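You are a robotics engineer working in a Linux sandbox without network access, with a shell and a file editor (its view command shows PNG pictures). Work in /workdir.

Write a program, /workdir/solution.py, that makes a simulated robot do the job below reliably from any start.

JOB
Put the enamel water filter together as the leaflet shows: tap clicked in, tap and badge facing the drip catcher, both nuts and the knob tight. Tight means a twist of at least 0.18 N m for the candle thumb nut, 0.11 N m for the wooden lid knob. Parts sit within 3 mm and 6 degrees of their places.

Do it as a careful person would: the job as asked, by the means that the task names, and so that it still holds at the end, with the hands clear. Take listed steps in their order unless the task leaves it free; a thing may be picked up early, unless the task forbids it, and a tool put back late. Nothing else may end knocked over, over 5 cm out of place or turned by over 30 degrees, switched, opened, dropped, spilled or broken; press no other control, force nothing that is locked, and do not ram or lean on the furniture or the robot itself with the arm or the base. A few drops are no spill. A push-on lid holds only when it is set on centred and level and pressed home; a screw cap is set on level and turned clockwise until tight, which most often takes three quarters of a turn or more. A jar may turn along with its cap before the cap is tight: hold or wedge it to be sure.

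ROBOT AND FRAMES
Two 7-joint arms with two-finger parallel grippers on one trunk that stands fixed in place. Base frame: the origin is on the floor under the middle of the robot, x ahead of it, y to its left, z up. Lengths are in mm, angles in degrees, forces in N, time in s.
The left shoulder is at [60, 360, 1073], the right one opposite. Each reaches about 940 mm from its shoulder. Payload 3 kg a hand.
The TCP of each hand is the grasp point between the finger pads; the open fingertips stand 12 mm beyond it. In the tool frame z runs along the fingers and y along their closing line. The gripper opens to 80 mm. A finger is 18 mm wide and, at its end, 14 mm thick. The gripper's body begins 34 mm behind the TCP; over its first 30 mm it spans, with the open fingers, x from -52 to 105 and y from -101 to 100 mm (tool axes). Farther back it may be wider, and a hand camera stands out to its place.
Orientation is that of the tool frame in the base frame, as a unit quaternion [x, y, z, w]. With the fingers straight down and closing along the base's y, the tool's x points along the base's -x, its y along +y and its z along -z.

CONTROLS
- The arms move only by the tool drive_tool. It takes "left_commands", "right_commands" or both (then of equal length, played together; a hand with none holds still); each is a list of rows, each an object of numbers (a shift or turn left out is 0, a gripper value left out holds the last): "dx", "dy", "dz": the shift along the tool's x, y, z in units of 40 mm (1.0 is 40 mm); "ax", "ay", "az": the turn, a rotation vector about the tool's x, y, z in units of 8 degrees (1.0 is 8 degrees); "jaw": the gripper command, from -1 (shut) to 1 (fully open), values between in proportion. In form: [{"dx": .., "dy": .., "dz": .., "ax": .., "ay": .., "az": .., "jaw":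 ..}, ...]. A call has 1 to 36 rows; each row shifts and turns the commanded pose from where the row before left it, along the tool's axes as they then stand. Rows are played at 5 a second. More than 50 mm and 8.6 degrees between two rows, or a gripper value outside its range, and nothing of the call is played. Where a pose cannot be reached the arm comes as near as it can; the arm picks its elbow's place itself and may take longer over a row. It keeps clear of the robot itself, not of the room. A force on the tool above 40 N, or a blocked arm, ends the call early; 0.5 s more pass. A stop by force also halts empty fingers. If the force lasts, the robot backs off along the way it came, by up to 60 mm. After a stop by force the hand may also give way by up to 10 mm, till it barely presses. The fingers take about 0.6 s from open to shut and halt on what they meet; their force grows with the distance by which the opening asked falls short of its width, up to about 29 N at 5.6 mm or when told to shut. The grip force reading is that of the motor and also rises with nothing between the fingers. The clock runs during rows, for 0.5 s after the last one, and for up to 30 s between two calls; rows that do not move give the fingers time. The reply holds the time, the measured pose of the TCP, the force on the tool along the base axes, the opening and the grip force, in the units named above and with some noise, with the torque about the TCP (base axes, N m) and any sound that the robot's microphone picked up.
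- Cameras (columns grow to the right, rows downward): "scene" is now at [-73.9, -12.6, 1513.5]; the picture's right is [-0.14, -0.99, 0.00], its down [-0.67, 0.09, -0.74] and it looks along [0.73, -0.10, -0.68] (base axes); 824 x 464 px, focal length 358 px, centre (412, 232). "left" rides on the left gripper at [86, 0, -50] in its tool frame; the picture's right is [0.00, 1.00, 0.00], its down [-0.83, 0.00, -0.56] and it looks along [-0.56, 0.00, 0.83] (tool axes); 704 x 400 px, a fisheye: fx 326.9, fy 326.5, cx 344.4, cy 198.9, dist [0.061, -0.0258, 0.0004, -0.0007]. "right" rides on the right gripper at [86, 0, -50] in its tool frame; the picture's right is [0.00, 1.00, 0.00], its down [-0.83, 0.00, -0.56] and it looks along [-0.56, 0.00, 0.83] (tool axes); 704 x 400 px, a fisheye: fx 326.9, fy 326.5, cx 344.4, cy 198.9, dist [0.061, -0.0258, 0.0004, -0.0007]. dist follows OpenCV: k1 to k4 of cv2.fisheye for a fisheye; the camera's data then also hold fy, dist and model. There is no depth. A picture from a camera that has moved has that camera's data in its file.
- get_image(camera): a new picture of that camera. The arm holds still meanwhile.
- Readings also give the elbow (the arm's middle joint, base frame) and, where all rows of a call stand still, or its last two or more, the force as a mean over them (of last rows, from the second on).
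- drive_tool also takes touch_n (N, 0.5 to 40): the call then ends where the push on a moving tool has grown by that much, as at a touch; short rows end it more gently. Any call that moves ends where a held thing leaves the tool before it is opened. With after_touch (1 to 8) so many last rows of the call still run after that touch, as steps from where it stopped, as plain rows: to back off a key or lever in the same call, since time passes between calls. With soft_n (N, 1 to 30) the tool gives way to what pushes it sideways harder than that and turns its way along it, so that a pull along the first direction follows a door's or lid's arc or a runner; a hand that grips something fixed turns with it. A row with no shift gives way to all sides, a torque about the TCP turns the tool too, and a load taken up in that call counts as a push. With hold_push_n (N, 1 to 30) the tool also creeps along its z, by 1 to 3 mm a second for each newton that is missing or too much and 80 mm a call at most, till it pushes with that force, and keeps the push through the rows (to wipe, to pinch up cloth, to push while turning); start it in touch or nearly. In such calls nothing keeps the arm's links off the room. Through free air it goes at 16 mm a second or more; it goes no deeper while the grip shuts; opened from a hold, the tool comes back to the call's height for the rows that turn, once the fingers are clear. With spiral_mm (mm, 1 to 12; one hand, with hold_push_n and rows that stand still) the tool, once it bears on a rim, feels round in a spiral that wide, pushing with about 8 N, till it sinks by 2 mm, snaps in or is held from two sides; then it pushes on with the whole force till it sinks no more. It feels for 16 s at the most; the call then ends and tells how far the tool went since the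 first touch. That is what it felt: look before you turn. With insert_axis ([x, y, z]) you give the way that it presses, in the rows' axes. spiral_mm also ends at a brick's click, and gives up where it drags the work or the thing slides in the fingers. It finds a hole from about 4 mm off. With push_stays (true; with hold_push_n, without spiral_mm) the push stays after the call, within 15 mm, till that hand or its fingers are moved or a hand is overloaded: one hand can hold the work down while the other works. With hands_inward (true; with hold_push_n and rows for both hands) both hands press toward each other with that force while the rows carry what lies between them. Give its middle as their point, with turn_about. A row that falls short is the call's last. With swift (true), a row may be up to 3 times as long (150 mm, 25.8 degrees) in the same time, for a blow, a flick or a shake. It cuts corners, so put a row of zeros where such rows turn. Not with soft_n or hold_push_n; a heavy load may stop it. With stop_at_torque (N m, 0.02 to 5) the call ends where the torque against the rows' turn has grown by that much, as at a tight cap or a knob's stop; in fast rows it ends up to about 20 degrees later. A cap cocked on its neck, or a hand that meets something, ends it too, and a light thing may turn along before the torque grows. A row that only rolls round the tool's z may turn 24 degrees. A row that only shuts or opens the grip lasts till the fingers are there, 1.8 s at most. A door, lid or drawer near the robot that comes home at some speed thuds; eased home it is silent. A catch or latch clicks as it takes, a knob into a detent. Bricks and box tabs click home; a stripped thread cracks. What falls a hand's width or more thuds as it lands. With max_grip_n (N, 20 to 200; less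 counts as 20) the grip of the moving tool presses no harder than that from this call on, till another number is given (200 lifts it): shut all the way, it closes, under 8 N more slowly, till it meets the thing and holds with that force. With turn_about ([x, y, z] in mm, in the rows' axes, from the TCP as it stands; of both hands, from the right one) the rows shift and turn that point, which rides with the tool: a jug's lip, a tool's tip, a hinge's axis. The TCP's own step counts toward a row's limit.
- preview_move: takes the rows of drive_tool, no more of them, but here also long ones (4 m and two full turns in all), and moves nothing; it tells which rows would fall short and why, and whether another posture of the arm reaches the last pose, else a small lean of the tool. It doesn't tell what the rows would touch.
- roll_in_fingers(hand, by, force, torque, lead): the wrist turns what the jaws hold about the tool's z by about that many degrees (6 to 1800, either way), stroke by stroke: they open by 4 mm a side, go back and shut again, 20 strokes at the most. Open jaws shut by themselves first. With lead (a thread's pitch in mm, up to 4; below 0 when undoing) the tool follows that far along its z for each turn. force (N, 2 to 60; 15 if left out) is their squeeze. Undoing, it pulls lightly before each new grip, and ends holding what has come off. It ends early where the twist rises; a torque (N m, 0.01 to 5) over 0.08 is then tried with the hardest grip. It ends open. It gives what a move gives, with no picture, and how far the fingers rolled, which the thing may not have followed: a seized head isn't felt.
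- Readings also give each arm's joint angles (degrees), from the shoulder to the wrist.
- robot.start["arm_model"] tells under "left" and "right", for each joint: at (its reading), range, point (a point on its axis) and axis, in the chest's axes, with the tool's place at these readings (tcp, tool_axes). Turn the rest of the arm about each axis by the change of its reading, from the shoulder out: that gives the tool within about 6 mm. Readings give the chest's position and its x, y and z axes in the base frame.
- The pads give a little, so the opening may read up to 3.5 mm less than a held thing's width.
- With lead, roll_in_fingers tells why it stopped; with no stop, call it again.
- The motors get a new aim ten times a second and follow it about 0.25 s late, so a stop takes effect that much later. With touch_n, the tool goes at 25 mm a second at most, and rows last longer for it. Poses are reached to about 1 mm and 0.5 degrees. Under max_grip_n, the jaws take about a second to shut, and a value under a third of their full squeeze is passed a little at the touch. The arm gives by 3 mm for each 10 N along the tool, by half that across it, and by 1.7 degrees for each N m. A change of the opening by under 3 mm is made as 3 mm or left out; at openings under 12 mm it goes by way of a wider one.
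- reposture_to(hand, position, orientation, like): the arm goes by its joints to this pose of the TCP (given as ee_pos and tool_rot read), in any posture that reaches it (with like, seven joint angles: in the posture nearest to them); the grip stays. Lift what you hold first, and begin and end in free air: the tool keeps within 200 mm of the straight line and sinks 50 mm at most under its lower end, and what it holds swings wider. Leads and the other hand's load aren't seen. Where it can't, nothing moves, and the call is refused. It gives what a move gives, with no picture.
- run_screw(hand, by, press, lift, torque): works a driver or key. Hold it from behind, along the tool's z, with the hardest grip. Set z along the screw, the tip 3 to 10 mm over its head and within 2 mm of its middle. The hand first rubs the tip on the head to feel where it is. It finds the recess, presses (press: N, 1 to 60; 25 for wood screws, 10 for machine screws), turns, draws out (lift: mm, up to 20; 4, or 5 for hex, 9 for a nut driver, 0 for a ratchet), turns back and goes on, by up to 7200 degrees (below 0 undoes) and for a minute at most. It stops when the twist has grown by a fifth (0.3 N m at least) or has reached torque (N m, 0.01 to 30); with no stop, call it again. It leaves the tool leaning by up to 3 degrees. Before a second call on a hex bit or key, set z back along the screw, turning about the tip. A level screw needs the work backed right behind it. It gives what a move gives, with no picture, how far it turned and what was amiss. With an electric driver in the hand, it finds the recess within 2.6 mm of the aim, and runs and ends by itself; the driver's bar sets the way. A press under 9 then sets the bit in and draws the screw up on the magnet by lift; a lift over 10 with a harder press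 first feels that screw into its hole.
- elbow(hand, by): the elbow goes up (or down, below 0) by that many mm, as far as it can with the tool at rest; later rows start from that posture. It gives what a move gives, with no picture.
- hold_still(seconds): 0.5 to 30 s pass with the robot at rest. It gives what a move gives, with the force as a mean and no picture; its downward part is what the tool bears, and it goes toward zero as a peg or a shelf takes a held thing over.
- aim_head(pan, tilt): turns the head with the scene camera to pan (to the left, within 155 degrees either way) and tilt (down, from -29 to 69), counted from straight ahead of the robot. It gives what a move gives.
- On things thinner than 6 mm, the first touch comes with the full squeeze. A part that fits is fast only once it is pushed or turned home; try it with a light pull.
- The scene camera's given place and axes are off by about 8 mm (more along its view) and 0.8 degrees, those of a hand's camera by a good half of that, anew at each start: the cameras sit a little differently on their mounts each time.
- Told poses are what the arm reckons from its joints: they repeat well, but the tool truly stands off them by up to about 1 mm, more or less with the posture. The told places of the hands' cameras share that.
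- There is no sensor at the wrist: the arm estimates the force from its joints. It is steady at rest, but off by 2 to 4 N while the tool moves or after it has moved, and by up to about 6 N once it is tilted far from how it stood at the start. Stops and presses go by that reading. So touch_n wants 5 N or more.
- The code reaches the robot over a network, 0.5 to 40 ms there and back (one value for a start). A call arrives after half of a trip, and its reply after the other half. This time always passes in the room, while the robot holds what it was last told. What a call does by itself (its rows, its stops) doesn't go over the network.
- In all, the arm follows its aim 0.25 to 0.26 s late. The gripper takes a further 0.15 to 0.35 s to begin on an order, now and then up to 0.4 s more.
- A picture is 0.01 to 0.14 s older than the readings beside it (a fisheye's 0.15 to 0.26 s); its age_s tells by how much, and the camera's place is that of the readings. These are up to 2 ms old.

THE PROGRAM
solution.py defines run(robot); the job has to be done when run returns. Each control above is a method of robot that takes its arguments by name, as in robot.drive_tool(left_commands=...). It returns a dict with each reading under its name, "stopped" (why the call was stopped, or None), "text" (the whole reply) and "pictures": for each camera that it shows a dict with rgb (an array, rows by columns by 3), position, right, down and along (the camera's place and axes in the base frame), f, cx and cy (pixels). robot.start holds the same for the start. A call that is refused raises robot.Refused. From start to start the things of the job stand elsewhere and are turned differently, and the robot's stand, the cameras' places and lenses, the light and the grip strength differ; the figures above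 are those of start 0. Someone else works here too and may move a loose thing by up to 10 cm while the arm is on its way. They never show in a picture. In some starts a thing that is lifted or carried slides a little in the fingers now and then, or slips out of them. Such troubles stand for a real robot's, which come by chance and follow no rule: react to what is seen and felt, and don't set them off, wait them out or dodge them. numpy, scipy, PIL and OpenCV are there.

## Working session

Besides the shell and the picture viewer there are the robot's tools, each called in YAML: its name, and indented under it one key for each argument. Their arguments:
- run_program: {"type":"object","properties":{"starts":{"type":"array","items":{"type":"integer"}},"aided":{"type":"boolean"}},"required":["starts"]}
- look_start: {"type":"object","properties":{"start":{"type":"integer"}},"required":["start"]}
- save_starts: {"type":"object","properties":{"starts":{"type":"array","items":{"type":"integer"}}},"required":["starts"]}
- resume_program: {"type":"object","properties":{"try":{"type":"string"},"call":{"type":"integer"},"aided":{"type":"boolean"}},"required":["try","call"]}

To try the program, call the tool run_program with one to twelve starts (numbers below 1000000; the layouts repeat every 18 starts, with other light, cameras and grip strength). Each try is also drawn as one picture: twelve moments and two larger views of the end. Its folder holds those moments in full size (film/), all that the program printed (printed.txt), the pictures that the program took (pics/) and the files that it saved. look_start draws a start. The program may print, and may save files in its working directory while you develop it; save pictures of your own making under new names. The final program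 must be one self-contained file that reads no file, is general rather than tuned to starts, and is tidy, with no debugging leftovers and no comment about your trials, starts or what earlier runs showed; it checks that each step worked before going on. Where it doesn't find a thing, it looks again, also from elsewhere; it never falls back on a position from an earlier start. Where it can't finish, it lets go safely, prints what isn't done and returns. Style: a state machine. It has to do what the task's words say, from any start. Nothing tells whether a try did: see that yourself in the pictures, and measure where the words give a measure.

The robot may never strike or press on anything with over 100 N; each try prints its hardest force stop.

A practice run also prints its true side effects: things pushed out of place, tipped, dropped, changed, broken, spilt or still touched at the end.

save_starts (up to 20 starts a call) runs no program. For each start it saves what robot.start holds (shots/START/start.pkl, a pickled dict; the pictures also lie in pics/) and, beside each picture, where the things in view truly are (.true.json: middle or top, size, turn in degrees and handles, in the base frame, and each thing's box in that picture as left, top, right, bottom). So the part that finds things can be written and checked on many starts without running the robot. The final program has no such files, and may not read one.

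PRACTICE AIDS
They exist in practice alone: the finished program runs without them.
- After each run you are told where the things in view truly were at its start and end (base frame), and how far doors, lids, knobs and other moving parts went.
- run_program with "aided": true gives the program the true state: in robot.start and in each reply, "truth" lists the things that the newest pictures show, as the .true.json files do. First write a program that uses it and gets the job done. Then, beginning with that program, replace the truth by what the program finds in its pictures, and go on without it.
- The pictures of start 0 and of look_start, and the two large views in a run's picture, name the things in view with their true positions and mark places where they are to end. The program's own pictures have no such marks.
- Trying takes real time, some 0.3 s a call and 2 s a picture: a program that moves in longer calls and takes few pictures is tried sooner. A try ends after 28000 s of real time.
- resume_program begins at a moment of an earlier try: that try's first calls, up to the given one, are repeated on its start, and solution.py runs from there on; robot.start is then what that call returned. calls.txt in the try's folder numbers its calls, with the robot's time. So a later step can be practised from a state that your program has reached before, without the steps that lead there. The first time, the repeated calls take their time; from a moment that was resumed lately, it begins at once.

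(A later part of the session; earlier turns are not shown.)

```bash
cd /workdir && cat src/d_find.py src/e_arm.py
```

```text
# ---------------------------------------------------------------- finding parts

ASKEW = 2.2


@functools.cache
def stencil(region, yaw):
    """A patch's region, turned by yaw, as a filter that takes the mean over it."""
    x, y = np.meshgrid(*[np.arange(-70, 71) * CELL] * 2, indexing="ij")
    c, s, _ = heading(yaw)
    inside = region(c * x + s * y, c * y - s * x)
    reach = np.abs(np.argwhere(inside) - 70).max()
    return (inside / inside.sum())[70 - reach:71 + reach, 70 - reach:71 + reach].astype(np.float32)


def guesses(kind, view, count, lift=0):
    """The poses, lift mm over the table, at which the kind's colour patches suit a view best."""
    planes = [(weight * view.overhead(colour, lift + z), region) for colour, z, weight, region in kind.patches]
    scores = np.array([sum(cv2.filter2D(plane, -1, stencil(region, yaw), borderType=cv2.BORDER_CONSTANT)
                           for plane, region in planes) for yaw in kind.yaws])
    for _ in range(count):
        k, i, j = np.unravel_index(scores.argmax(), scores.shape)
        if scores[k, i, j] < 0.35:
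            return
        yield Pose.level(GRID[i, j] + Z * lift, kind.yaws[k])
        near = int(np.clip(kind.radius / 2, 15, 40) / CELL)
        alike = np.abs(wrap(np.array(kind.yaws) - kind.yaws[k])) < 20
        scores[alike, max(i - near, 0):i + near + 1, max(j - near, 0):j + near + 1] = 0


def find_mark(kind, pose, views, screens):
    """Fits a pot's yaw by its mark. Where none shows, the mark is taken to be on the hidden side."""
    def bare_wall(at):
        points, hiding = at(MARK_SPOTS[kind]), [*screens, *kind.mark.screens(at)]
        return sum(view.sample(view.masks[TEAL], view.project(points)) @ view.sees(points, hiding) for view in views)

    poses = [Pose.level(pose.p, yaw) for yaw in range(0, 360, 3)]
    matches = [[Match(kind.mark, p, view, 3, screens) for view in views] for p in poses]
    merits = np.array([sum(len(m.points) - 0.5 * m.expected for m in each) - 2 * bare_wall(p)
                       for p, each in zip(poses, matches)])
    merits += 0.1 * ndimage.gaussian_filter1d(merits, 10, mode="wrap")
    peaks = np.flatnonzero(merits == ndimage.maximum_filter1d(merits, 3, mode="wrap"))
    fits = [fit(kind.mark, poses[k], views, (1, 1, 0, 0, 0, 5), (5, 3, 2), screens)
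            for k in peaks[np.argsort(-merits[peaks])][:8]]
    best = max(fits, key=lambda found: found.merit - 2 * bare_wall(found.pose))
    best.pose = Pose.level(pose.p, best.pose.yaw)
    return best


def landmarks(views):
    """Sightings (part, view, its pose in that view alone) of the plainest parts, each seen often.

    A sighting's height is free, as the camera may be nearer or farther than it is told to be.
    """
    sightings = []
    for kind in (TANK, LID, STAND, CANDLE, SEAL, NUT, KNOB):
        seen = {}
        for view in views:
            for guess in guesses(kind, view, 3):
                found = fit(kind.shape, guess, [view], np.add(kind.spread, [0, 0, 8, 0, 0, 0]), (10, 8, 6, 4, 2))
                if found.good and found.hits >= 20:
                    foot = Pose.level(view.on_plane(view.project(found.pose.p), TABLE), found.pose.yaw)
                    part = next((p for p in seen if p.pose.distance_to(foot) < 32), None) or Part(kind)
                    part.pose = part.pose or foot
                    seen.setdefault(part, {})[view] = found.pose
        sightings += [(part, *item) for part in seen if len(seen[part]) >= 3 for item in seen[part].items()]
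    return sightings


def calibrate(sightings):
    """Fits the cameras' mounts to the sightings and to the hands' own open pads.

    Each view may also be off a little by itself, as the told poses of an arm are.
    """
    parts = list({part: None for part, _, _ in sightings})
    views = list({view: None for _, view, _ in sightings})
    lenses = list({view.lens: None for view in views})
    blocks = {item: slice(6 * k, 6 * k + 6) for k, item in enumerate(lenses + parts + views)}
    spread = np.concatenate([[8, 8, 12, 1, 1, 1]] * len(lenses) + [[0.6] * 3 + [0.04] * 3] * len(views))
    spread = np.insert(spread, 6 * len(lenses), np.concatenate([part.kind.spread for part in parts]) + 1e-4)
    origins = {part: part.pose for part in parts} | {view: view.tool for view in views}
    values = np.zeros(len(spread))
    for lens in lenses:
        values[blocks[lens]] = lens.mount

    def equations(part, match):
        view, rows = match.view, np.zeros((len(match.points), len(values)))
        pose = part.pose if part else view.tool
        rows[:, blocks[view.lens]] = -(match.slopes(pose, view.pose.p).reshape(-1, 3) @ view.pose.R).reshape(-1, 6)
        if part:
            rows[:, blocks[part]] = match.slopes(pose, pose.p)
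            rows[:, blocks[view]] = -match.slopes(pose, view.tool.p)
        return np.c_[rows, match.errors(pose)]

    for reach in (None, 5, 3, 2):
        matches = [(part, Match(part.kind.shape, part.pose if reach else pose, view, reach or 2))
                   for part, view, pose in sightings]
        matches += [(None, Match(PADS, view.tool, view, 2 * reach)) for view in views if reach]
        for scale in (reach, reach / 3, 0.5) if reach else (30, 10, 4, 2, 1):
            rows = np.vstack([equations(part, match) for part, match in matches])
            values += robust_step(rows[:, :-1], rows[:, -1], scale, values, spread)
            for lens in lenses:
                lens.mount = values[blocks[lens]].copy()
            for part in parts:
                part.pose = origins[part].nudged(values[blocks[part]])
            for view in views:
                view.tool = origins[view].nudged(values[blocks[view]])


class Scene:
    """All parts as they were last seen, and where the table is bare."""

    def __init__(self):
        self.stand, self.rest = Part(STAND), Part(REST)
        self.catcher, self.tank = Part(CATCHER, self.stand, Pose(FRAME)), Part(TANK, self.stand, Pose(SEAT))
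        self.tap = Part(TAP, self.tank, Pose([-118.3, 0, 0]))
        self.chamber = Part(CHAMBER, self.tank, Pose(Z * 110))
        self.seals, self.candles = ([Part(kind, self.chamber, Pose([0, y, z])) for y in (ROD_OFFSET, -ROD_OFFSET)]
                                    for kind, z in ((SEAL, 14), (CANDLE, 24)))
        self.nuts = [Part(NUT, candle, Pose(Z * CANDLE.height)) for candle in self.candles]
        self.lid = Part(LID, self.chamber, Pose(Z * 113))
        self.knob = Part(KNOB, self.lid, Pose(Z * 40))
        self.parts = [self.tank, self.chamber, self.stand, self.lid, *self.candles, self.knob,
                      *self.nuts, *self.seals, self.catcher, self.tap]
        self.bare, self.calibrated = np.zeros(GRID.shape[:2], bool), False

    def known(self, *but):
        return [part for part in (*self.parts, self.rest) if part.pose and part not in but]

    def under(self, part):
        """What lies between the fingers as they take a part."""
        return (part, self.rest) if part is self.tap else (part,)

    def copy(self):
        scene = Scene()
        for ours, theirs in zip((*self.parts, self.rest), (*scene.parts, scene.rest)):
            theirs.pose = ours.pose
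        return scene

    def screens(self, *but):
        return [screen for part in self.known(*but) for screen in part.kind.shape.screens(part.pose)]

    def sight(self, part, views, shape=None, spread=None, start=None):
        """Fits the part near its known pose. Its height may give a little, as the camera's is unsure."""
        spread = spread or (10, 10, 1.5, 0, 0, 0 if part.kind.round else 10)
        nearest = min(view.pose.distance_to(part.pose.shifted(Z * part.kind.height / 2)) for view in views)
        reach = float(np.clip(1800 / nearest, 6, 16))
        return fit(shape or part.kind.shape, start or part.pose, views, spread, (reach, reach / 2, 3, 2),
                   self.screens(part))

    def sight_on_base(self, part, views):
        """Fits a part that lies on its base, where it may also sit askew."""
        spread = (3, 3, 2, 2, 2, 0 if part.kind.round else 3)
        fits = [self.sight(part, views, spread=spread)]
        if not fits[0].good or fits[0].pose.tilt > ASKEW:
            level = Pose.level(at_height(part.pose.p, part.goal.p[2]), part.pose.yaw)
            starts = [level.nudged(np.r_[3 * Z, tilt * heading(side)]) for tilt in (3, 6) for side in range(0, 360, 30)]
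            fits += [self.sight(part, views, spread=spread, start=start) for start in (level, *starts)]
        return max(fits, key=lambda found: found.merit)

    def follow(self, part, views):
        """Brings the part's pose up to date if it is near where it was; tells whether it is."""
        level = part.placed or part.on_table
        found = self.sight(part, views) if level else self.sight_on_base(part, views)
        if found.good:
            part.pose = Pose.level(at_height(found.pose.p, part.pose.p[2]), found.pose.yaw) if level else found.pose
        return found.good

    def search(self, part, views, within=np.inf, lift=0):
        """Seeks the part where no other part is; tells whether it was found.

        With a lift it is sought that far over the table, where it rests on another part, maybe askew.
        """
        kind, screens = part.kind, self.screens(part)
        others = [other for other in self.known(part, self.rest) if not other.stands_on(part)]
        spread = np.add(kind.spread, [0, 0, 5, 6, 6, 0]) if lift else kind.spread

        def possible(pose, slack):
            gap = min((other.gap(kind, pose) for other in others), default=np.inf)
            near = not part.pose or flat(pose.p - part.pose.p) < within
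            return near and gap > -slack and (gap < 2 * slack or not lift)

        starts = [guess for view in views for guess in guesses(kind, view, 4, lift)]
        if self.tank.stands_on(part):
            starts = [part.pose.shifted([x, y, 0]) for x, y in itertools.product(range(-48, 49, 12), repeat=2)]
        tried, fits = [], []
        for guess in starts:
            fresh = not any(guess.distance_to(t) < 8 and guess.angle_to(t) < 10 for t in tried)
            if fresh and possible(guess, 4 + lift):
                tried.append(guess)
                fits.append(fit(kind.shape, guess, views, spread, (10, 5, 3, 2), screens))
        best = max((f for f in fits if f.good and possible(f.pose, 4)), key=lambda f: f.merit, default=None)
        if best:
            spin = part.pose.yaw - best.pose.yaw if kind.round and part.pose else 0
            part.set(best.pose @ Pose.level(0 * Z, spin), False)
        return bool(best)

    def search_tipped(self, part, views, lift):
        """Seeks a candle that stood as one that has fallen away from its foot, and the other way round."""
        kind, last = part.kind, part.pose
        if part in self.candles:
            part.kind = FALLEN_CANDLE if kind is CANDLE else CANDLE
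            if self.search(part, views, lift=lift):
                part.pose @= Pose.level(0 * Z, 180 * (part.pose.inverse()(last.p)[0] > 0))
                return True
            part.kind = kind
        return False

    def find(self, part, views):
        """Seeks a loose part where it was, then anywhere on the table, then where it may have fallen."""
        if not part.pose:
            return self.search(part, views)
        return self.follow(part, views) or any(
            self.search(part, views, lift=lift) or self.search_tipped(part, views, lift)
            for lift in ((0, 7, 14) if part.source else (0,)))

    def notice(self, view, *but):
        """Seeks the loose parts that this view should show and does not."""
        for part in self.known(self.rest, *but):
            if not part.placed:
                found = self.sight(part, [view])
                if found.expected >= 30 and found.support < 0.35:
                    self.search(part, [view], 130)

    def find_yaw(self, pot, views):
        """Sets a pot's yaw by its mark; tells whether the mark showed."""
        found = find_mark(pot.kind, pot.pose, views, self.screens(pot))
        pot.pose = found.pose
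        return found.hits >= 20 and found.support > 0.5

    def follow_turn(self, pot, part, shape, views):
        """Brings a pot's yaw up to date by a shape on a part that turns with it; tells whether that showed."""
        axis, screens = Pose(pot.pose.p), self.screens(part)
        best = max((fit(shape, part.pose.nudged(np.r_[0 * Z, yaw * Z], axis), views, (1, 1, 1.5, 0, 0, 2),
                        (5, 3, 2), screens, axis) for yaw in range(-30, 31, 2)), key=lambda found: found.merit)
        shown = best.hits >= 20 and best.support > 0.45
        if shown:
            pot.pose = Pose.level(pot.pose.p, pot.pose.yaw + best.pose.yaw - part.pose.yaw)
        return shown

    def take_stock(self, views):
        """Finds all loose parts in a survey's views; gives those that did not show."""
        for _ in range(0 if self.calibrated else 2):
            sightings = landmarks(views)
            if len(sightings) < 10:
                return self.parts
            calibrate(sightings)
        missing = [part for part in self.parts if not part.placed and not self.find(part, views)]
        pots = [pot for pot in (self.tank, self.chamber) if pot not in missing and pot.on_table]
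        if len(pots) == 2:
            poses = [pot.pose for pot in pots]
            poses.sort(key=lambda pose: max(find_mark(CHAMBER, pose, views, ()).merit, 0))
            self.tank.pose, self.chamber.pose = poses
        for pot in pots:
            self.find_yaw(pot, views)
        self.rest.pose = self.rest.pose or self.tap.pose
        self.bare = np.max([view.overhead(PALE, 0) for view in views], 0) > 0.5
        self.calibrated |= not missing
        return missing


# ---------------------------------------------------------------- arms

FAST, CARRY, SLOW, CREEP, FEEL = 230.0, 120.0, 50.0, 15.0, 5.0
MAX_ROLL = 155.0
GIVE = 0.6

# The gripper as spheres (x, y, z, radius) in the tool frame; a finger's y counts from its pad.
FINGER = np.array([[x, y, z, r] for x in (-2.5, 2.5) for y, z, r in ((7, 5, 7), (9, -7, 8.5))] + [[0, 16, -21, 13]])
PALM = np.array([[x, y, -47, 13] for x in (-13, 0, 13) for y in range(-88, 89, 16)]
                + [[0, y, z, 28] for y in (-76, -38, 0, 38, 76) for z in (-70, -98)]
                + [[-38, 0, -54, 18], [-38, 0, -76, 18], [50, 0, -86, 14], [88, 0, -54, 18], [90, 0, -72, 20]]
                + [[0, -60, -133, 34], [0, 0, -130, 48], [0, 0, -170, 50], [0, 0, -215, 58]])
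# The forearm as spheres (share of the way from wrist to elbow, offset to the left, radius).
FOREARM = np.array([[0, 0, 60], [0, 75, 60], [0.2, 75, 55], [0.2, 10, 45], [0.4, 50, 60], [0.6, 10, 68], [0.8, 0, 68]])


class Arm:
    """One arm: its readings, its reach and bulk, what it holds, and its moves in base coordinates."""

    def __init__(self, robot, side):
        self.robot, self.side, self.sign = robot, side, 1 if side == "left" else -1
        self.shoulder = np.array([60.0, 360.0 * self.sign, 1073.0])
        self.home = hand([580, 500 * self.sign, 1090], 0)
        self.lens, self.sounds = Lens(), ""
        self.load = self.hold = self.first_hold = self.way_out = None
        self.read(robot.start)
        self.aim = self.pose

    def read(self, reply):
        def value(name):
            return np.array(reply[f"{self.side}_{name}"], float)
        self.pose = Pose(value("ee_pos"), Rotation.from_quat(value("tool_rot")).as_matrix())
        self.opening, self.force, self.torque = float(value("opening")), value("ft_force"), value("ft_torque")
        self.joints, self.stopped = value("joint angles"), reply["stopped"]
        self.sounds += "".join(line for line in reply["text"].splitlines() if line.startswith("heard"))

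    def mid_yaw(self, point):
        """The hand's yaw at that point with the wrist's last joint in the middle of its range."""
        return azimuth(point - self.shoulder) - 45 * self.sign

    def roll(self, pose):
        return wrap(hand_angles(pose)[0] - self.mid_yaw(pose.p))

    def limb(self, pose):
        """The arm at a pose with its elbow up.

        Gives the distance from the shoulder to the wrist (the straight arm spans 719 mm), the way
        from the wrist to the elbow and roughly the angle at the wrist, which may flip over near 10 degrees.
        """
        fingers = pose.R[:, 2]
        back = self.shoulder - pose.p + 207 * fingers
        offset = unit(back - (back @ fingers) * fingers)
        back -= 88 * offset
        stretch = float(np.linalg.norm(back))
        back, span = back / stretch, min(stretch, 718)
        along = (span ** 2 + 393 ** 2 - 326 ** 2) / (2 * span)
        forearm = along * back + np.sqrt(max(393 ** 2 - along ** 2, 0)) * unit(Z - back[2] * back)
        return stretch, forearm, np.degrees(np.arctan2(forearm @ offset, -forearm @ fingers))

    def strain(self, pose, reserve=0.0):
        """How near a pose is to the ends of the arm's range, less a reserve: 0 well within, inf beyond."""
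        stretch, _, bend = self.limb(pose)
        if not 336 + reserve < stretch < 708 - reserve or bend < reserve - 10:
            return np.inf
        roll = abs(self.roll(pose))
        if roll > MAX_ROLL - reserve:
            return np.inf
        excess = np.maximum([stretch - 670, 450 - stretch, roll - 110, 22 - bend], 0)
        return float(np.sum(excess / [15, 30, 30, 4]))

    def body(self, pose, opening, since=None):
        """Spheres that fill the fingers, the hand and the forearm at a pose.

        They leave the elbow room to wander aside, the more the farther the hand has turned since a pose.
        """
        finger = FINGER + [0, opening / 2, 0, 0]
        spheres = np.vstack([finger, finger * [1, -1, 1, 1], PALM])
        fingers, forearm = pose.R[:, 2], self.limb(pose)[1]
        left = unit(np.cross(fingers, forearm))
        limb = 88 * np.cross(left, fingers) - 207 * fingers + FOREARM[:, :2] @ [forearm, left]
        since = since or pose
        across = wrap(self.mid_yaw(pose.p) - self.mid_yaw(since.p))
        swing = turn(fingers, min(6 + abs(across) + abs(self.roll(pose) - self.roll(since)) / 3, 30))
        return np.vstack([np.c_[pose(spheres[:, :3]), spheres[:, 3]],
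                          *(np.c_[pose.p + each, FOREARM[:, 2]] for each in (limb, limb @ swing, limb @ swing.T))])

    def between(self, start, end, step, swing):
        """Poses on the straight way to end, at most step mm and swing degrees apart.

        The hand turns the way round that keeps the wrist within its range.
        """
        (_, lean0), (_, lean1) = hand_angles(start), hand_angles(end)
        yaw0, yaw1 = (self.mid_yaw(pose.p) + self.roll(pose) for pose in (start, end))
        angle = np.hypot(yaw1 - yaw0, np.linalg.norm(lean1 - lean0))
        count = int(max(start.distance_to(end) / step, angle / swing)) + 1
        return [hand(start.p + s * (end.p - start.p), yaw0 + s * (yaw1 - yaw0), lean0 + s * (lean1 - lean0))
                for s in np.arange(1, count + 1) / count]

    def play(self, rows, **options):
        """Plays rows; tells whether they ran to their end."""
        for k in range(0, len(rows), 36):
            self.read(self.robot.drive_tool(**{f"{self.side}_commands": rows[k:k + 36]}, **options))
            if self.stopped:
                self.aim = self.pose
                return False
        return True

    def move(self, *targets, speed=FAST, **options):
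        """Goes straight from target to target; tells whether it got to the last.

        Rows count in tenths of a mm, so each one makes up for the rounding of the one before.
        """
        rows, last = [], self.aim
        for target in targets:
            for pose in self.between(last, target, speed / 5, np.clip(speed / 20, 1, 8)):
                step = last.inverse() @ pose
                shift, spin = step.p.round(1), Rotation.from_matrix(step.R).as_rotvec(degrees=True)
                rows.append(dict(zip(("dx", "dy", "dz", "ax", "ay", "az"), np.r_[shift / 40, spin / 8].tolist())))
                last = Pose(last(shift), pose.R)
            rows.append({})
        if self.play(rows, **options):
            self.aim = last
            if self.pose.distance_to(last) < 12 and self.pose.angle_to(last) < 5:
                return True
            self.aim = self.pose
        return False

    def settle(self, target):
        """Goes to a target close by and takes out what is left between it and the measured pose."""
        self.move(target, speed=SLOW)
        for _ in range(3):
            if self.stopped or self.pose.distance_to(target) < 0.35:
                break
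            self.aim = Pose(target.p - 0.7 * (target.p - self.pose.p), self.pose.R)
            self.move(target, speed=SLOW)

    def press(self, rows, force, **options):
        """Plays rows while the tool pushes with that force, for which its aim stays ahead of it."""
        through = self.play(rows, hold_push_n=force, **options)
        if through:
            self.aim = self.pose @ Pose(Z * GIVE * force)
        return through

    def jaws(self, opening):
        self.play([{"jaw": float(np.clip(opening / 40 - 1, -1, 1))}, {}, {}])

    def grips(self, kind):
        return self.opening > 1.5 and abs(self.opening - kind.width) < 4

    def rest(self):
        self.read(self.robot.hold_still(seconds=0.5))

    def unwind(self):
        """Brings the elbow back over the arm, where body() takes it to be, if it has wandered to a side."""
        pitch, swing = np.radians(self.joints[1:3])
        if abs(np.sin(pitch) * np.sin(swing)) > 0.06:
            like = self.joints + 1.3 * self.joints[2] * np.array([np.cos(pitch), 0, -1, 0, 0, 0, 0])
            orientation = Rotation.from_matrix(self.aim.R).as_quat().tolist()
            with contextlib.suppress(self.robot.Refused):
                self.read(self.robot.reposture_to(hand=self.side, position=self.aim.p.tolist(),
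                                                  orientation=orientation, like=like.tolist()))
            self.aim = self.pose

    def look(self):
        self.rest()
        picture = self.robot.get_image(camera=self.side)["pictures"][self.side]
        return View(picture, self.lens, self.pose, self.opening)
```

```bash
cd /workdir && cat src/f_plan.py; 
```

```text
# ---------------------------------------------------------------- planning

Plan = collections.namedtuple("Plan", "cost arm grip goal")
# The table's edges and the leaflets at its back bound the room for the work.
FRONT_X, SIDE_Y, LEAFLETS_X = 527.0, 520.0, 1005.0
# With the stand at this depth, both hands reach over the whole filter.
STAND_X = 662.0
# From this high over any grip the fingertips clear a standing candle.
HOVER = 78.0


def spins(pose):
    return [pose @ Pose.level(0 * Z, yaw) for yaw in range(0, 360, 15)]


def dives(way):
    """Whether a way ends with a long descent, before which the elbow can be unwound."""
    return len(way) > 1 and way[-2].p[2] > way[-1].p[2] + 30


class Planner:
    """Chooses ways, grips and places that keep the arms clear of the scene."""

    def __init__(self, scene, arms):
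        self.scene, self.arms = scene, arms
        self.immovable = {scene.tap, scene.rest}

    def gaps(self, arm, poses, opening, but=(), loaded=False, since=None):
        """For each pose, how near the arm (with its load, if loaded) comes to anything."""
        spheres = np.array([arm.body(pose, opening, since) for pose in poses])
        gaps = np.minimum(LEAFLETS_X - spheres[..., 0], spheres[..., 2] - TABLE)
        gaps[:, :2 * len(FINGER)] = np.inf
        if loaded:
            cloud = np.array([(pose @ arm.hold)(arm.load.kind.cloud) for pose in poses])
            spheres = np.hstack([spheres, np.pad(cloud, ((0, 0), (0, 0), (0, 1)))])
            gaps = np.hstack([gaps, np.full(cloud.shape[:2], np.inf)])
        centres, radii = spheres[..., :3], spheres[..., 3]
        for part in self.scene.known(*but):
            near = np.linalg.norm((centres - part.pose.p)[..., :2], axis=-1) < part.kind.radius + radii + 40
            if near.any():
                gaps[near] = np.minimum(gaps[near], part.distance(centres[near]))
        return (gaps - radii).min(1)

    def room(self, points, part):
        """How much of the table is free for a part below these points; tall things take up more of it."""
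        below = points * (X + Y) + Z * (TABLE + 10)
        return np.min([other.distance(below) - other.kind.height / 6 for other in self.scene.known(part)], 0)

    def peril(self, points, load):
        """How bad these points are for a load: the higher, the nearer other things or an edge, the worse."""
        height = np.minimum(points[:, 2] - TABLE, 240)
        scatter = 30 + load.kind.radius + height / 3
        room = np.maximum(self.room(points, load), 0)
        edge = np.minimum(points[:, 0] - FRONT_X, SIDE_Y - np.abs(points[:, 1]))
        return height / 90 + np.maximum(scatter - room, 0) / 40 + np.maximum(60 + height / 3 - edge, 0) / 15

    def ways(self, arm, target):
        """Ways to a target over, round or past things; a load may also go low at first."""
        start = arm.aim

        def exits(pose, z):
            inward = unit(at_height(arm.shoulder - pose.p, 0))
            return [Pose(at_height(pose.p + pull * inward, z), pose.R) for pull in (0, 60, 130)]

        leads = [start.shifted(far * heading(side)) for far in (60, 130, 210, 300) for side in range(0, 360, 30)]
        leads = [lead for lead in leads if arm.load and arm.strain(lead) < 3
                 and self.gaps(arm, [lead], arm.opening, [arm.load], True)[0] > 10]
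        low = max(start.p[2], target.p[2])
        yield [target]
        for z in (low, low + 15, *range(int(low) + 40, 1170, 50)):
            for last in exits(target, z):
                for first in exits(start, z):
                    middle = arm.between(first, last, 1e3, 1e3)[0]
                    yield [first, last, target]
                    yield [first, Pose([540, (first.p[1] + last.p[1]) / 2, z], middle.R), last, target]
                for lead in leads:
                    yield [lead, Pose(at_height(lead.p, z), lead.R), last, target]

    def route(self, arm, target):
        """The waypoints of a short, roomy and safe way to the target, or None."""
        start, load = arm.aim, arm.load

        def price(way):
            points = np.array([pose(arm.hold.p) if load else pose.p for pose in (start, *way)])
            passed = np.linspace(points[:-1], points[1:], 7).reshape(-1, 3)
            extra = self.peril(passed, load).reshape(7, -1).mean(0) if load else 0
            return np.sum(np.linalg.norm(np.diff(points, axis=0), axis=1) * (1 + extra))

        first_gap, last_gap = self.gaps(arm, [start, target], arm.opening, [load], bool(load))
        least = min(3.0, first_gap - 0.5, max(last_gap - 0.5, 0))
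        best_cost, best = np.inf, None
        for cost, way in sorted(((price(way), way) for way in self.ways(arm, target)), key=lambda each: each[0]):
            if cost > best_cost:
                break
            legs = [arm.between(a, b, 20, 10) for a, b in zip([start, *way], way)]
            cost += 30 * max(arm.strain(pose) for pose in sum(legs, [])[len(way) > 1:])
            fresh = [start] * (len(way) - 1) + [way[-2] if dives(way) else start]
            for leg, since in zip(legs, fresh):
                if cost < best_cost:
                    gaps = self.gaps(arm, leg, arm.opening, [load], bool(load), since)
                    cost += 4 * np.maximum(30 - gaps, 0).sum() if gaps.min() > least else np.inf
            if cost < best_cost:
                best_cost, best = cost, way
        return best

    def effort(self, arm, pose, rise, opening, but):
        """How awkward it is to come down by rise to a pose: 0 at best, inf if it cannot be done."""
        strain = max(arm.strain(pose, 4), arm.strain(pose.shifted(Z * rise), 4))
        if strain == np.inf:
            return strain
        gap = self.gaps(arm, [pose.shifted(Z * rise * s) for s in (0, 0.3, 0.65, 1)], opening, but).min()
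        lean = np.linalg.norm(hand_angles(pose)[1])
        return strain + 20 / gap + lean / 20 if gap > 1.5 else np.inf

    def transfer(self, part, goals, hover_z, grips=None, arms=None, start=None):
        """The easiest Plan that takes the part (from start) to one of the goals (cost, pose), or None."""
        kind, start = part.kind, start or part.pose
        picks = [(self.effort(arm, start @ grip, HOVER, kind.gape, self.scene.under(part)), arm, grip)
                 for arm in arms or self.arms for grip in grips or kind.grips]
        best, efforts = Plan(np.inf, None, None, None), {}
        for cost, arm, grip in sorted(picks, key=lambda pick: pick[0]):
            for extra, goal in goals:
                if cost + extra < best.cost:
                    pose = goal @ grip
                    key = (arm, *np.round(pose.p, 1), *np.round(pose.R.ravel(), 2))
                    if key not in efforts:
                        efforts[key] = self.effort(arm, pose, hover_z - goal.p[2], kind.width + 12, (part,))
                    if cost + extra + efforts[key] < best.cost:
                        best = Plan(cost + extra + efforts[key], arm, grip, goal)
        return best if best.arm else None

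    def sweep(self, target):
        """The poses that the stand passes on its way to a target."""
        start = self.scene.stand.pose
        return [Pose.level(start.p + s * (target.p - start.p), start.yaw + s * wrap(target.yaw - start.yaw))
                for s in np.linspace(0.2, 1, 5)]

    def can_take(self, part, limit=np.inf):
        """Whether some hand gets at a part with less than that effort."""
        return any(self.effort(arm, part.pose @ grip, HOVER, part.kind.gape, self.scene.under(part)) < limit
                   for grip in part.kind.grips for arm in self.arms)

    def shut_in(self, part, target):
        """Whether the filter, standing at the target and built up to this part, keeps the hands from it."""
        if part.kind is REST or part.gap(STAND, target) > 130:
            return False
        future = self.scene.copy()
        future.stand.pose = target
        for pot in (future.tank, future.chamber)[:{CATCHER: 0, TANK: 0, TAP: 1, CHAMBER: 1}.get(part.kind, 2)]:
            pot.set(pot.goal, True)
        return not Planner(future, self.arms).can_take(future.parts[self.scene.parts.index(part)], 6)

    def in_way(self, target):
        """The loose parts that the stand would hit on its way to a target, or shut in there."""
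        stand = self.scene.stand

        def hit(part):
            least = min(14, part.gap(STAND, stand.pose) - 1)
            return any(part.gap(STAND, pose) < least for pose in self.sweep(target))

        return [part for part in self.scene.known(stand)
                if hit(part) or (self.shut_in(part, target) and self.can_take(part))]

    def stand_target(self):
        """Where both hands reach all of the filter, with the fewest parts to be moved aside."""
        scene = self.scene
        side = 0.2 * np.mean([part.pose.p[1] for part in scene.known() if part.kind.radius < 30])
        burdens, cornered = {LID: 5, TANK: 5, CHAMBER: 5, CANDLE: 2}, not self.can_take(scene.catcher)
        best_cost, best = np.inf, None
        for cost, y, yaw in sorted((((y - side) / 45) ** 2 + abs(yaw) / 15, y, yaw)
                                   for y in range(-140, 141, 10) for yaw in (-6, 0, 6)):
            if cost < best_cost:
                target = Pose.level([STAND_X, y, TABLE], yaw)
                for part in self.in_way(target):
                    cost += 100 if part in self.immovable else burdens.get(part.kind, 1)
                cost += 50 * (cornered and self.shut_in(scene.catcher, target))
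                if cost < best_cost:
                    best_cost, best = cost, target
        return best

    def spots(self, part, target, arms, count=4):
        """Goals (cost, pose) at count spots for each arm: on the bare table and off the stand's way."""
        scene, kind = self.scene, part.kind
        cells = GRID[::6, ::6].reshape(-1, 3)
        room = CELL * ndimage.distance_transform_edt(np.pad(scene.bare, 1))[1:-1:6, 1:-1:6].ravel() + 20
        room = np.minimum(room, self.room(cells, part))
        for pose in self.sweep(target):
            room = np.minimum(room, STAND.distance(pose, cells + Z * 10))
        room = np.minimum(room, np.linalg.norm((cells - target(SEAT))[:, :2], axis=1) - 130) - kind.radius
        costs = 80 / np.clip(room, 1, 80) + np.linalg.norm(cells - part.pose.p, axis=1) / 400
        costs += np.maximum(FRONT_X + 110 - cells[:, 0], 0) / 40
        goals = []
        for arm in arms:
            span = np.linalg.norm((cells - arm.shoulder)[:, :2], axis=1)
            usable = (room > 20) & (span > 520) & (span < 740) & (np.abs(cells[:, 1]) < 550 - kind.radius)
            for _ in range(count):
                if usable.any():
                    k = np.where(usable, costs, np.inf).argmin()
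                    goals += [(costs[k], pose) for pose in spins(Pose.level(cells[k], part.pose.yaw))]
                    usable &= np.linalg.norm(cells - cells[k], axis=1) > 50
        return goals
```

```bash
cd /workdir && cat src/g_work.py; 
```

```text
# ---------------------------------------------------------------- handling

SURVEY = (((580, 500, 1090), 0), ((700, 480, 980), -70), ((700, 120, 980), 70), ((600, 200, 1090), 0))


class Worker:
    """Looks, fetches and sets down; raises Setback where something does not work out."""

    def __init__(self, robot):
        self.arms = [Arm(robot, "left"), Arm(robot, "right")]
        self.scene = Scene()
        self.planner = Planner(self.scene, self.arms)
        self.busy = None

    def other(self, arm):
        return self.arms[arm is self.arms[0]]

    def go(self, arm, *targets, **options):
        arrived = arm.move(*targets, **options)
        self.check_load(arm)
        if not arrived:
            raise Setback(f"the {arm.side} hand stopped on its way: {arm.stopped or 'it fell short'}")

    def check_load(self, arm):
        part = arm.load
        if part:
            part.pose = arm.pose @ arm.hold
            if not arm.grips(part.kind):
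                part.land()
                arm.load = None
                raise Slip(f"the {part.kind.name} is no longer in the fingers")

    def travel(self, arm, target):
        """Takes the hand to a pose round whatever is in the way; an idle other hand parks first."""
        other = self.other(arm)
        if target is not arm.home and not other.load and not other.way_out:
            self.park(other)
        way = self.planner.route(arm, target)
        if not way:
            raise Setback(f"there is no free way for the {arm.side} hand")
        arm.way_out = None
        for stage in (way[:-1], way[-1:]) if dives(way) else (way,):
            self.go(arm, *stage, speed=CARRY if arm.load else FAST)
            arm.aim, self.busy = arm.pose, arm
            if stage[-1] is not target or not arm.load:
                arm.unwind()

    def park(self, arm):
        if arm.aim.distance_to(arm.home) > 20:
            self.travel(arm, arm.home)

    def look(self, arm):
        view = arm.look()
        self.check_load(arm)
        self.scene.notice(view, *(each.load for each in self.arms))
        return view

    def survey(self, shift):
        """Pictures of the whole table by both hands, from poses moved by shift."""
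        views = []
        for arm in self.arms:
            arm.jaws(80)
            for (x, y, z), yaw in SURVEY:
                pose = hand(np.array([x, y * arm.sign, z]) + shift, yaw * arm.sign)
                if self.planner.effort(arm, pose, 0, 80, ()) < 3:
                    self.travel(arm, pose)
                    views.append(arm.look())
            if not self.scene.known():
                views[-1].balance()
        return views

    def view_filter(self, top, back=110.0, rise=90.0, arm=None, yaw=0.0, leans=(0, 10, 20)):
        """A picture of the filter from in front of its top part and above it."""
        arm, stand = arm or self.busy, self.scene.stand.pose
        point = at_height(stand(SEAT) - back * heading(stand.yaw + yaw), top.pose.p[2] + top.kind.height + rise)
        poses = [pinch(point, stand.yaw + yaw, lean) for lean in leans]
        self.travel(arm, min(poses, key=lambda pose: round(arm.strain(pose), 0)))
        return self.look(arm)

    def measure_filter(self):
        """Measures how the stand and the pots on it sit and face; tells whether all of that showed."""
        scene = self.scene
        tank, chamber = scene.tank, scene.chamber
        top = max((part for part in scene.parts if part.placed), key=lambda part: part.pose.p[2] + part.kind.height)
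        marks = [(tank, scene.tap, TAP.mark) if scene.tap.placed else (tank, tank, TANK.mark)]
        if chamber.placed:
            marks.append((chamber, chamber, BADGE))
        upper = marks[-1][0]
        self.busy.jaws(80)
        above = self.view_filter(top, 110, 60)
        for yaw in (0, 20, -20):
            front = self.view_filter(upper, 192, 16, yaw=yaw, leans=[20])
            shown = scene.follow(scene.stand, [above, front])
            if not scene.lid.placed:
                scene.follow(upper, [above, front])
            for pot, part, shape in marks:
                shown &= scene.follow_turn(pot, part, shape, [front])
            if shown:
                return True
        return False

    def locate(self, part, arm):
        """Measures a part from where the hand is, else from higher up."""
        for _ in range(3):
            views = [self.look(arm)]
            if self.scene.follow(part, views) or (not part.placed and self.scene.search(part, views, 130)):
                return
            self.travel(arm, arm.aim.shifted(Z * 70))
        raise Setback(f"the {part.kind.name} is not where it was seen last")

    def reach_for(self, part, plan):
        """Brings the open fingers to the plan's grip; tells whether things still lie as the plan needs."""
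        arm, planned = plan.arm, part.pose
        arm.jaws(part.kind.gape)
        self.travel(arm, (planned @ plan.grip).shifted(Z * HOVER))
        self.locate(part, arm)
        grip = part.pose @ plan.grip
        if (part.pose.distance_to(planned) > 10 or part.pose.angle_to(planned) > 8
                or self.planner.gaps(arm, [grip], part.kind.gape, self.scene.under(part))[0] < -1):
            return False
        arm.way_out = grip.shifted(Z * HOVER)
        self.go(arm, arm.way_out, speed=SLOW)
        down = arm.move(grip, speed=CREEP, touch_n=10) or arm.pose.p[2] < grip.p[2] + 3
        if down and part.on_table and part.kind is not TAP:
            found = self.scene.sight(part, [self.look(arm)], part.kind.held if part.kind in POTS else None)
            if found.good and (found.support > 0.85 or found.pose.distance_to(part.pose) < 3):
                part.pose = Pose.level(at_height(found.pose.p, TABLE), found.pose.yaw)
            down = grip.distance_to(part.pose @ plan.grip) < 6
        if down:
            arm.settle(part.pose @ plan.grip)
        else:
            self.back_off(arm)
        return down

    def lift(self, part, plan):
        """Shuts the fingers on a part and lifts it; a pot that slides far down in them is set back."""
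        arm, origin, placed = plan.arm, part.pose, part.placed
        arm.jaws(0)
        if not arm.grips(part.kind):
            arm.jaws(part.kind.gape)
            raise Setback(f"the fingers did not close on the {part.kind.name}")
        if part.on_table:
            part.source = origin
        part.set(origin, False)
        hold, down = arm.pose.inverse() @ origin, arm.aim
        arm.hold = arm.first_hold = hold.shifted(-Y * hold(plan.grip.p)[1])
        arm.load = part
        self.go(arm, down.shifted(Z * 35), speed=SLOW)
        if part.kind not in POTS:
            return True
        if self.check_hold(arm, self.look(arm)) and np.linalg.norm(arm.hold(plan.grip.p)) < 10:
            return True
        print(f"the {part.kind.name} has slid in the fingers and is taken anew")
        self.lower(arm, down, 0)
        self.let_go(arm, part, origin, placed)
        self.back_off(arm)
        return False

    def fetch(self, part, choose):
        """Picks the part up by the Plan that choose() gives, and gives that plan; None without one."""
        for _ in range(5):
            plan = choose()
            if not plan:
                return None
            if self.reach_for(part, plan) and self.lift(part, plan):
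                return plan
        raise Setback(f"the fingers got no hold of the {part.kind.name}")

    def check_hold(self, arm, view):
        """Measures how the load sits in the fingers, slid or not; tells whether it showed there."""
        part = arm.load
        frame, screens = hand(arm.pose.p, hand_angles(arm.pose)[0]), self.scene.screens(part)
        slides = {}
        for slide in range(0, 28 if part.kind in POTS else 12, 4):
            if slide < 12 or not any(found.good for found in slides):
                start = (arm.pose @ arm.first_hold).shifted(-Z * slide)
                for reaches in ((14, 7, 3, 2), (5, 3, 2)):
                    slides[fit(part.kind.held, start, [view], part.kind.play, reaches, screens, frame)] = slide
        found = max(slides, key=lambda each: each.merit - slides[each] / 4)
        if found.support > 0.5 and found.hits >= 12:
            arm.hold, part.pose = arm.pose.inverse() @ found.pose, found.pose
        return found.support > 0.35 or found.expected < 30

    def align(self, arm, base, place, height):
        """Brings the load to height over its place on base, by what one picture shows of both.

        Gives the tool's pose with the load in that place.
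        """
        for _ in range(4):
            view = self.look(arm)
            if not self.check_hold(arm, view):
                raise Setback(f"the {arm.load.kind.name} has shifted in the fingers")
            spread = (3, 3, 1.5, 0, 0, 2 if base.kind in (STAND, CHAMBER) else 0)
            found = self.scene.sight(base, [view], base.kind.seat, spread)
            if found.expected >= 40 and found.support < 0.3:
                raise Setback(f"the {base.kind.name} is not where it was seen last")
            target = (found.pose if found.good else base.pose) @ place @ arm.hold.inverse()
            if found.good:
                base.pose = Pose(at_height(found.pose.p, base.pose.p[2]), found.pose.R)
            above = target.shifted(Z * height)
            if flat(above.p - arm.pose.p) < 0.6 and abs(above.p[2] - arm.pose.p[2]) < 3:
                break
            arm.settle(above)
        return target

    def lower(self, arm, target, beyond):
        """Feels its way down; gives how far above the target the hand has stopped."""
        arm.move(target.shifted(-Z * beyond), speed=FEEL, touch_n=9)
        self.check_load(arm)
        return arm.pose.p[2] - target.p[2]

    def let_go(self, arm, part, pose, placed):
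        part.set(pose, placed)
        arm.load = None
        arm.jaws(max(part.kind.width + 12, 26))

    def back_off(self, arm):
        self.go(arm, arm.way_out, speed=SLOW)
        arm.way_out = None

    def put_on_table(self, arm, goal, anyhow=False):
        """Sets the load down at a goal; with anyhow, also where it meets something on the way down."""
        part, target = arm.load, goal @ arm.hold.inverse()
        self.travel(arm, target.shifted(Z * 35))
        doubt = 12 if part.kind is TAP or self.check_hold(arm, self.look(arm)) else 22
        target = goal @ arm.hold.inverse()
        arm.way_out = target.shifted(Z * HOVER)
        free = arm.move(target.shifted(Z * (doubt + 7)), speed=CREEP, touch_n=10)
        if not (free and self.lower(arm, target, 5) < doubt or anyhow):
            raise Setback(f"the {part.kind.name} has met something on its way down")
        self.let_go(arm, part, goal, False)
        self.back_off(arm)
        self.locate(part, arm)

    def relay(self, part, target, useful=lambda pose: True):
        """Moves a part to a useful spot off the stand's way to target; tells whether there was a way."""
        def choose():
            for count in (4, 50):
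                goals = [goal for goal in self.planner.spots(part, target, self.arms, count) if useful(goal[1])]
                if plan := self.planner.transfer(part, goals, TABLE + 35):
                    return plan

        plan = self.fetch(part, choose)
        if plan:
            self.put_on_table(plan.arm, plan.goal)
        return bool(plan)

    def bring(self, part, places, hover, grips=None):
        """Carries a part to hover mm over its base's origin, above one of the places (cost, pose).

        A part that no hand can take there at once is first put where one can, or has a
        neighbour moved away. Gives the arm and the place.
        """
        base, scene, kind = part.base, self.scene, part.kind

        def choose(start=None):
            goals = [(cost, base.pose @ place) for cost, place in places]
            return self.planner.transfer(part, goals, base.pose.p[2] + hover, grips, start=start)

        @functools.cache
        def leads_on(x, y, yaw):
            return bool(choose(Pose.level([x, y, TABLE], yaw)))

        def useful(pose):
            return leads_on(*pose.p[:2], 0 if kind.round else round(pose.yaw) % 180)

        for _ in range(4):
            plan = self.fetch(part, choose)
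            if plan:
                above = Pose(at_height(plan.goal.p, base.pose.p[2] + hover), plan.goal.R)
                self.travel(plan.arm, above @ plan.arm.hold.inverse())
                plan.arm.way_out = plan.arm.aim
                return plan.arm, base.pose.inverse() @ plan.goal
            if kind is TAP or not self.relay(part, scene.stand.pose, useful):
                others = scene.known(part, scene.stand, scene.tap, scene.rest)
                gaps = {each: each.gap(kind, part.pose) for each in others if not each.placed}
                if not any(self.relay(each, scene.stand.pose, lambda pose: part.gap(each.kind, pose) > 100)
                           for each in sorted(gaps, key=gaps.get) if gaps[each] < 100):
                    break
        raise Setback(f"no hand can take the {kind.name} to its place")

    def leave(self, arm):
        """Lowers the load straight down till it bears on something, and lets go of it there."""
        part = arm.load
        arm.move(arm.aim.shifted(Z * (TABLE - 5 - part.pose.p[2])), speed=CREEP, touch_n=9)
        self.let_go(arm, part, arm.pose @ arm.hold, False)
        part.land()
        arm.way_out = arm.aim.shifted(Z * 45)
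        self.back_off(arm)

    def discard(self, arm):
        """Puts what the hand holds back where it came from, else on a free spot, else straight down."""
        part, grip = arm.load, arm.hold.inverse()
        goals = [] if part.kind is TAP else self.planner.spots(part, self.scene.stand.pose, [arm])
        if all(other.gap(part.kind, part.source) > 3 for other in self.scene.known(part, self.scene.rest)):
            goals += [(0, pose) for pose in (spins(part.source) if part.kind.round else [part.source])]
        costs = [cost + self.planner.effort(arm, goal @ grip, HOVER, part.kind.gape, (part, self.scene.rest))
                 for cost, goal in goals]
        if min(costs, default=np.inf) < np.inf:
            self.put_on_table(arm, goals[np.argmin(costs)][1], True)
        else:
            self.leave(arm)
```

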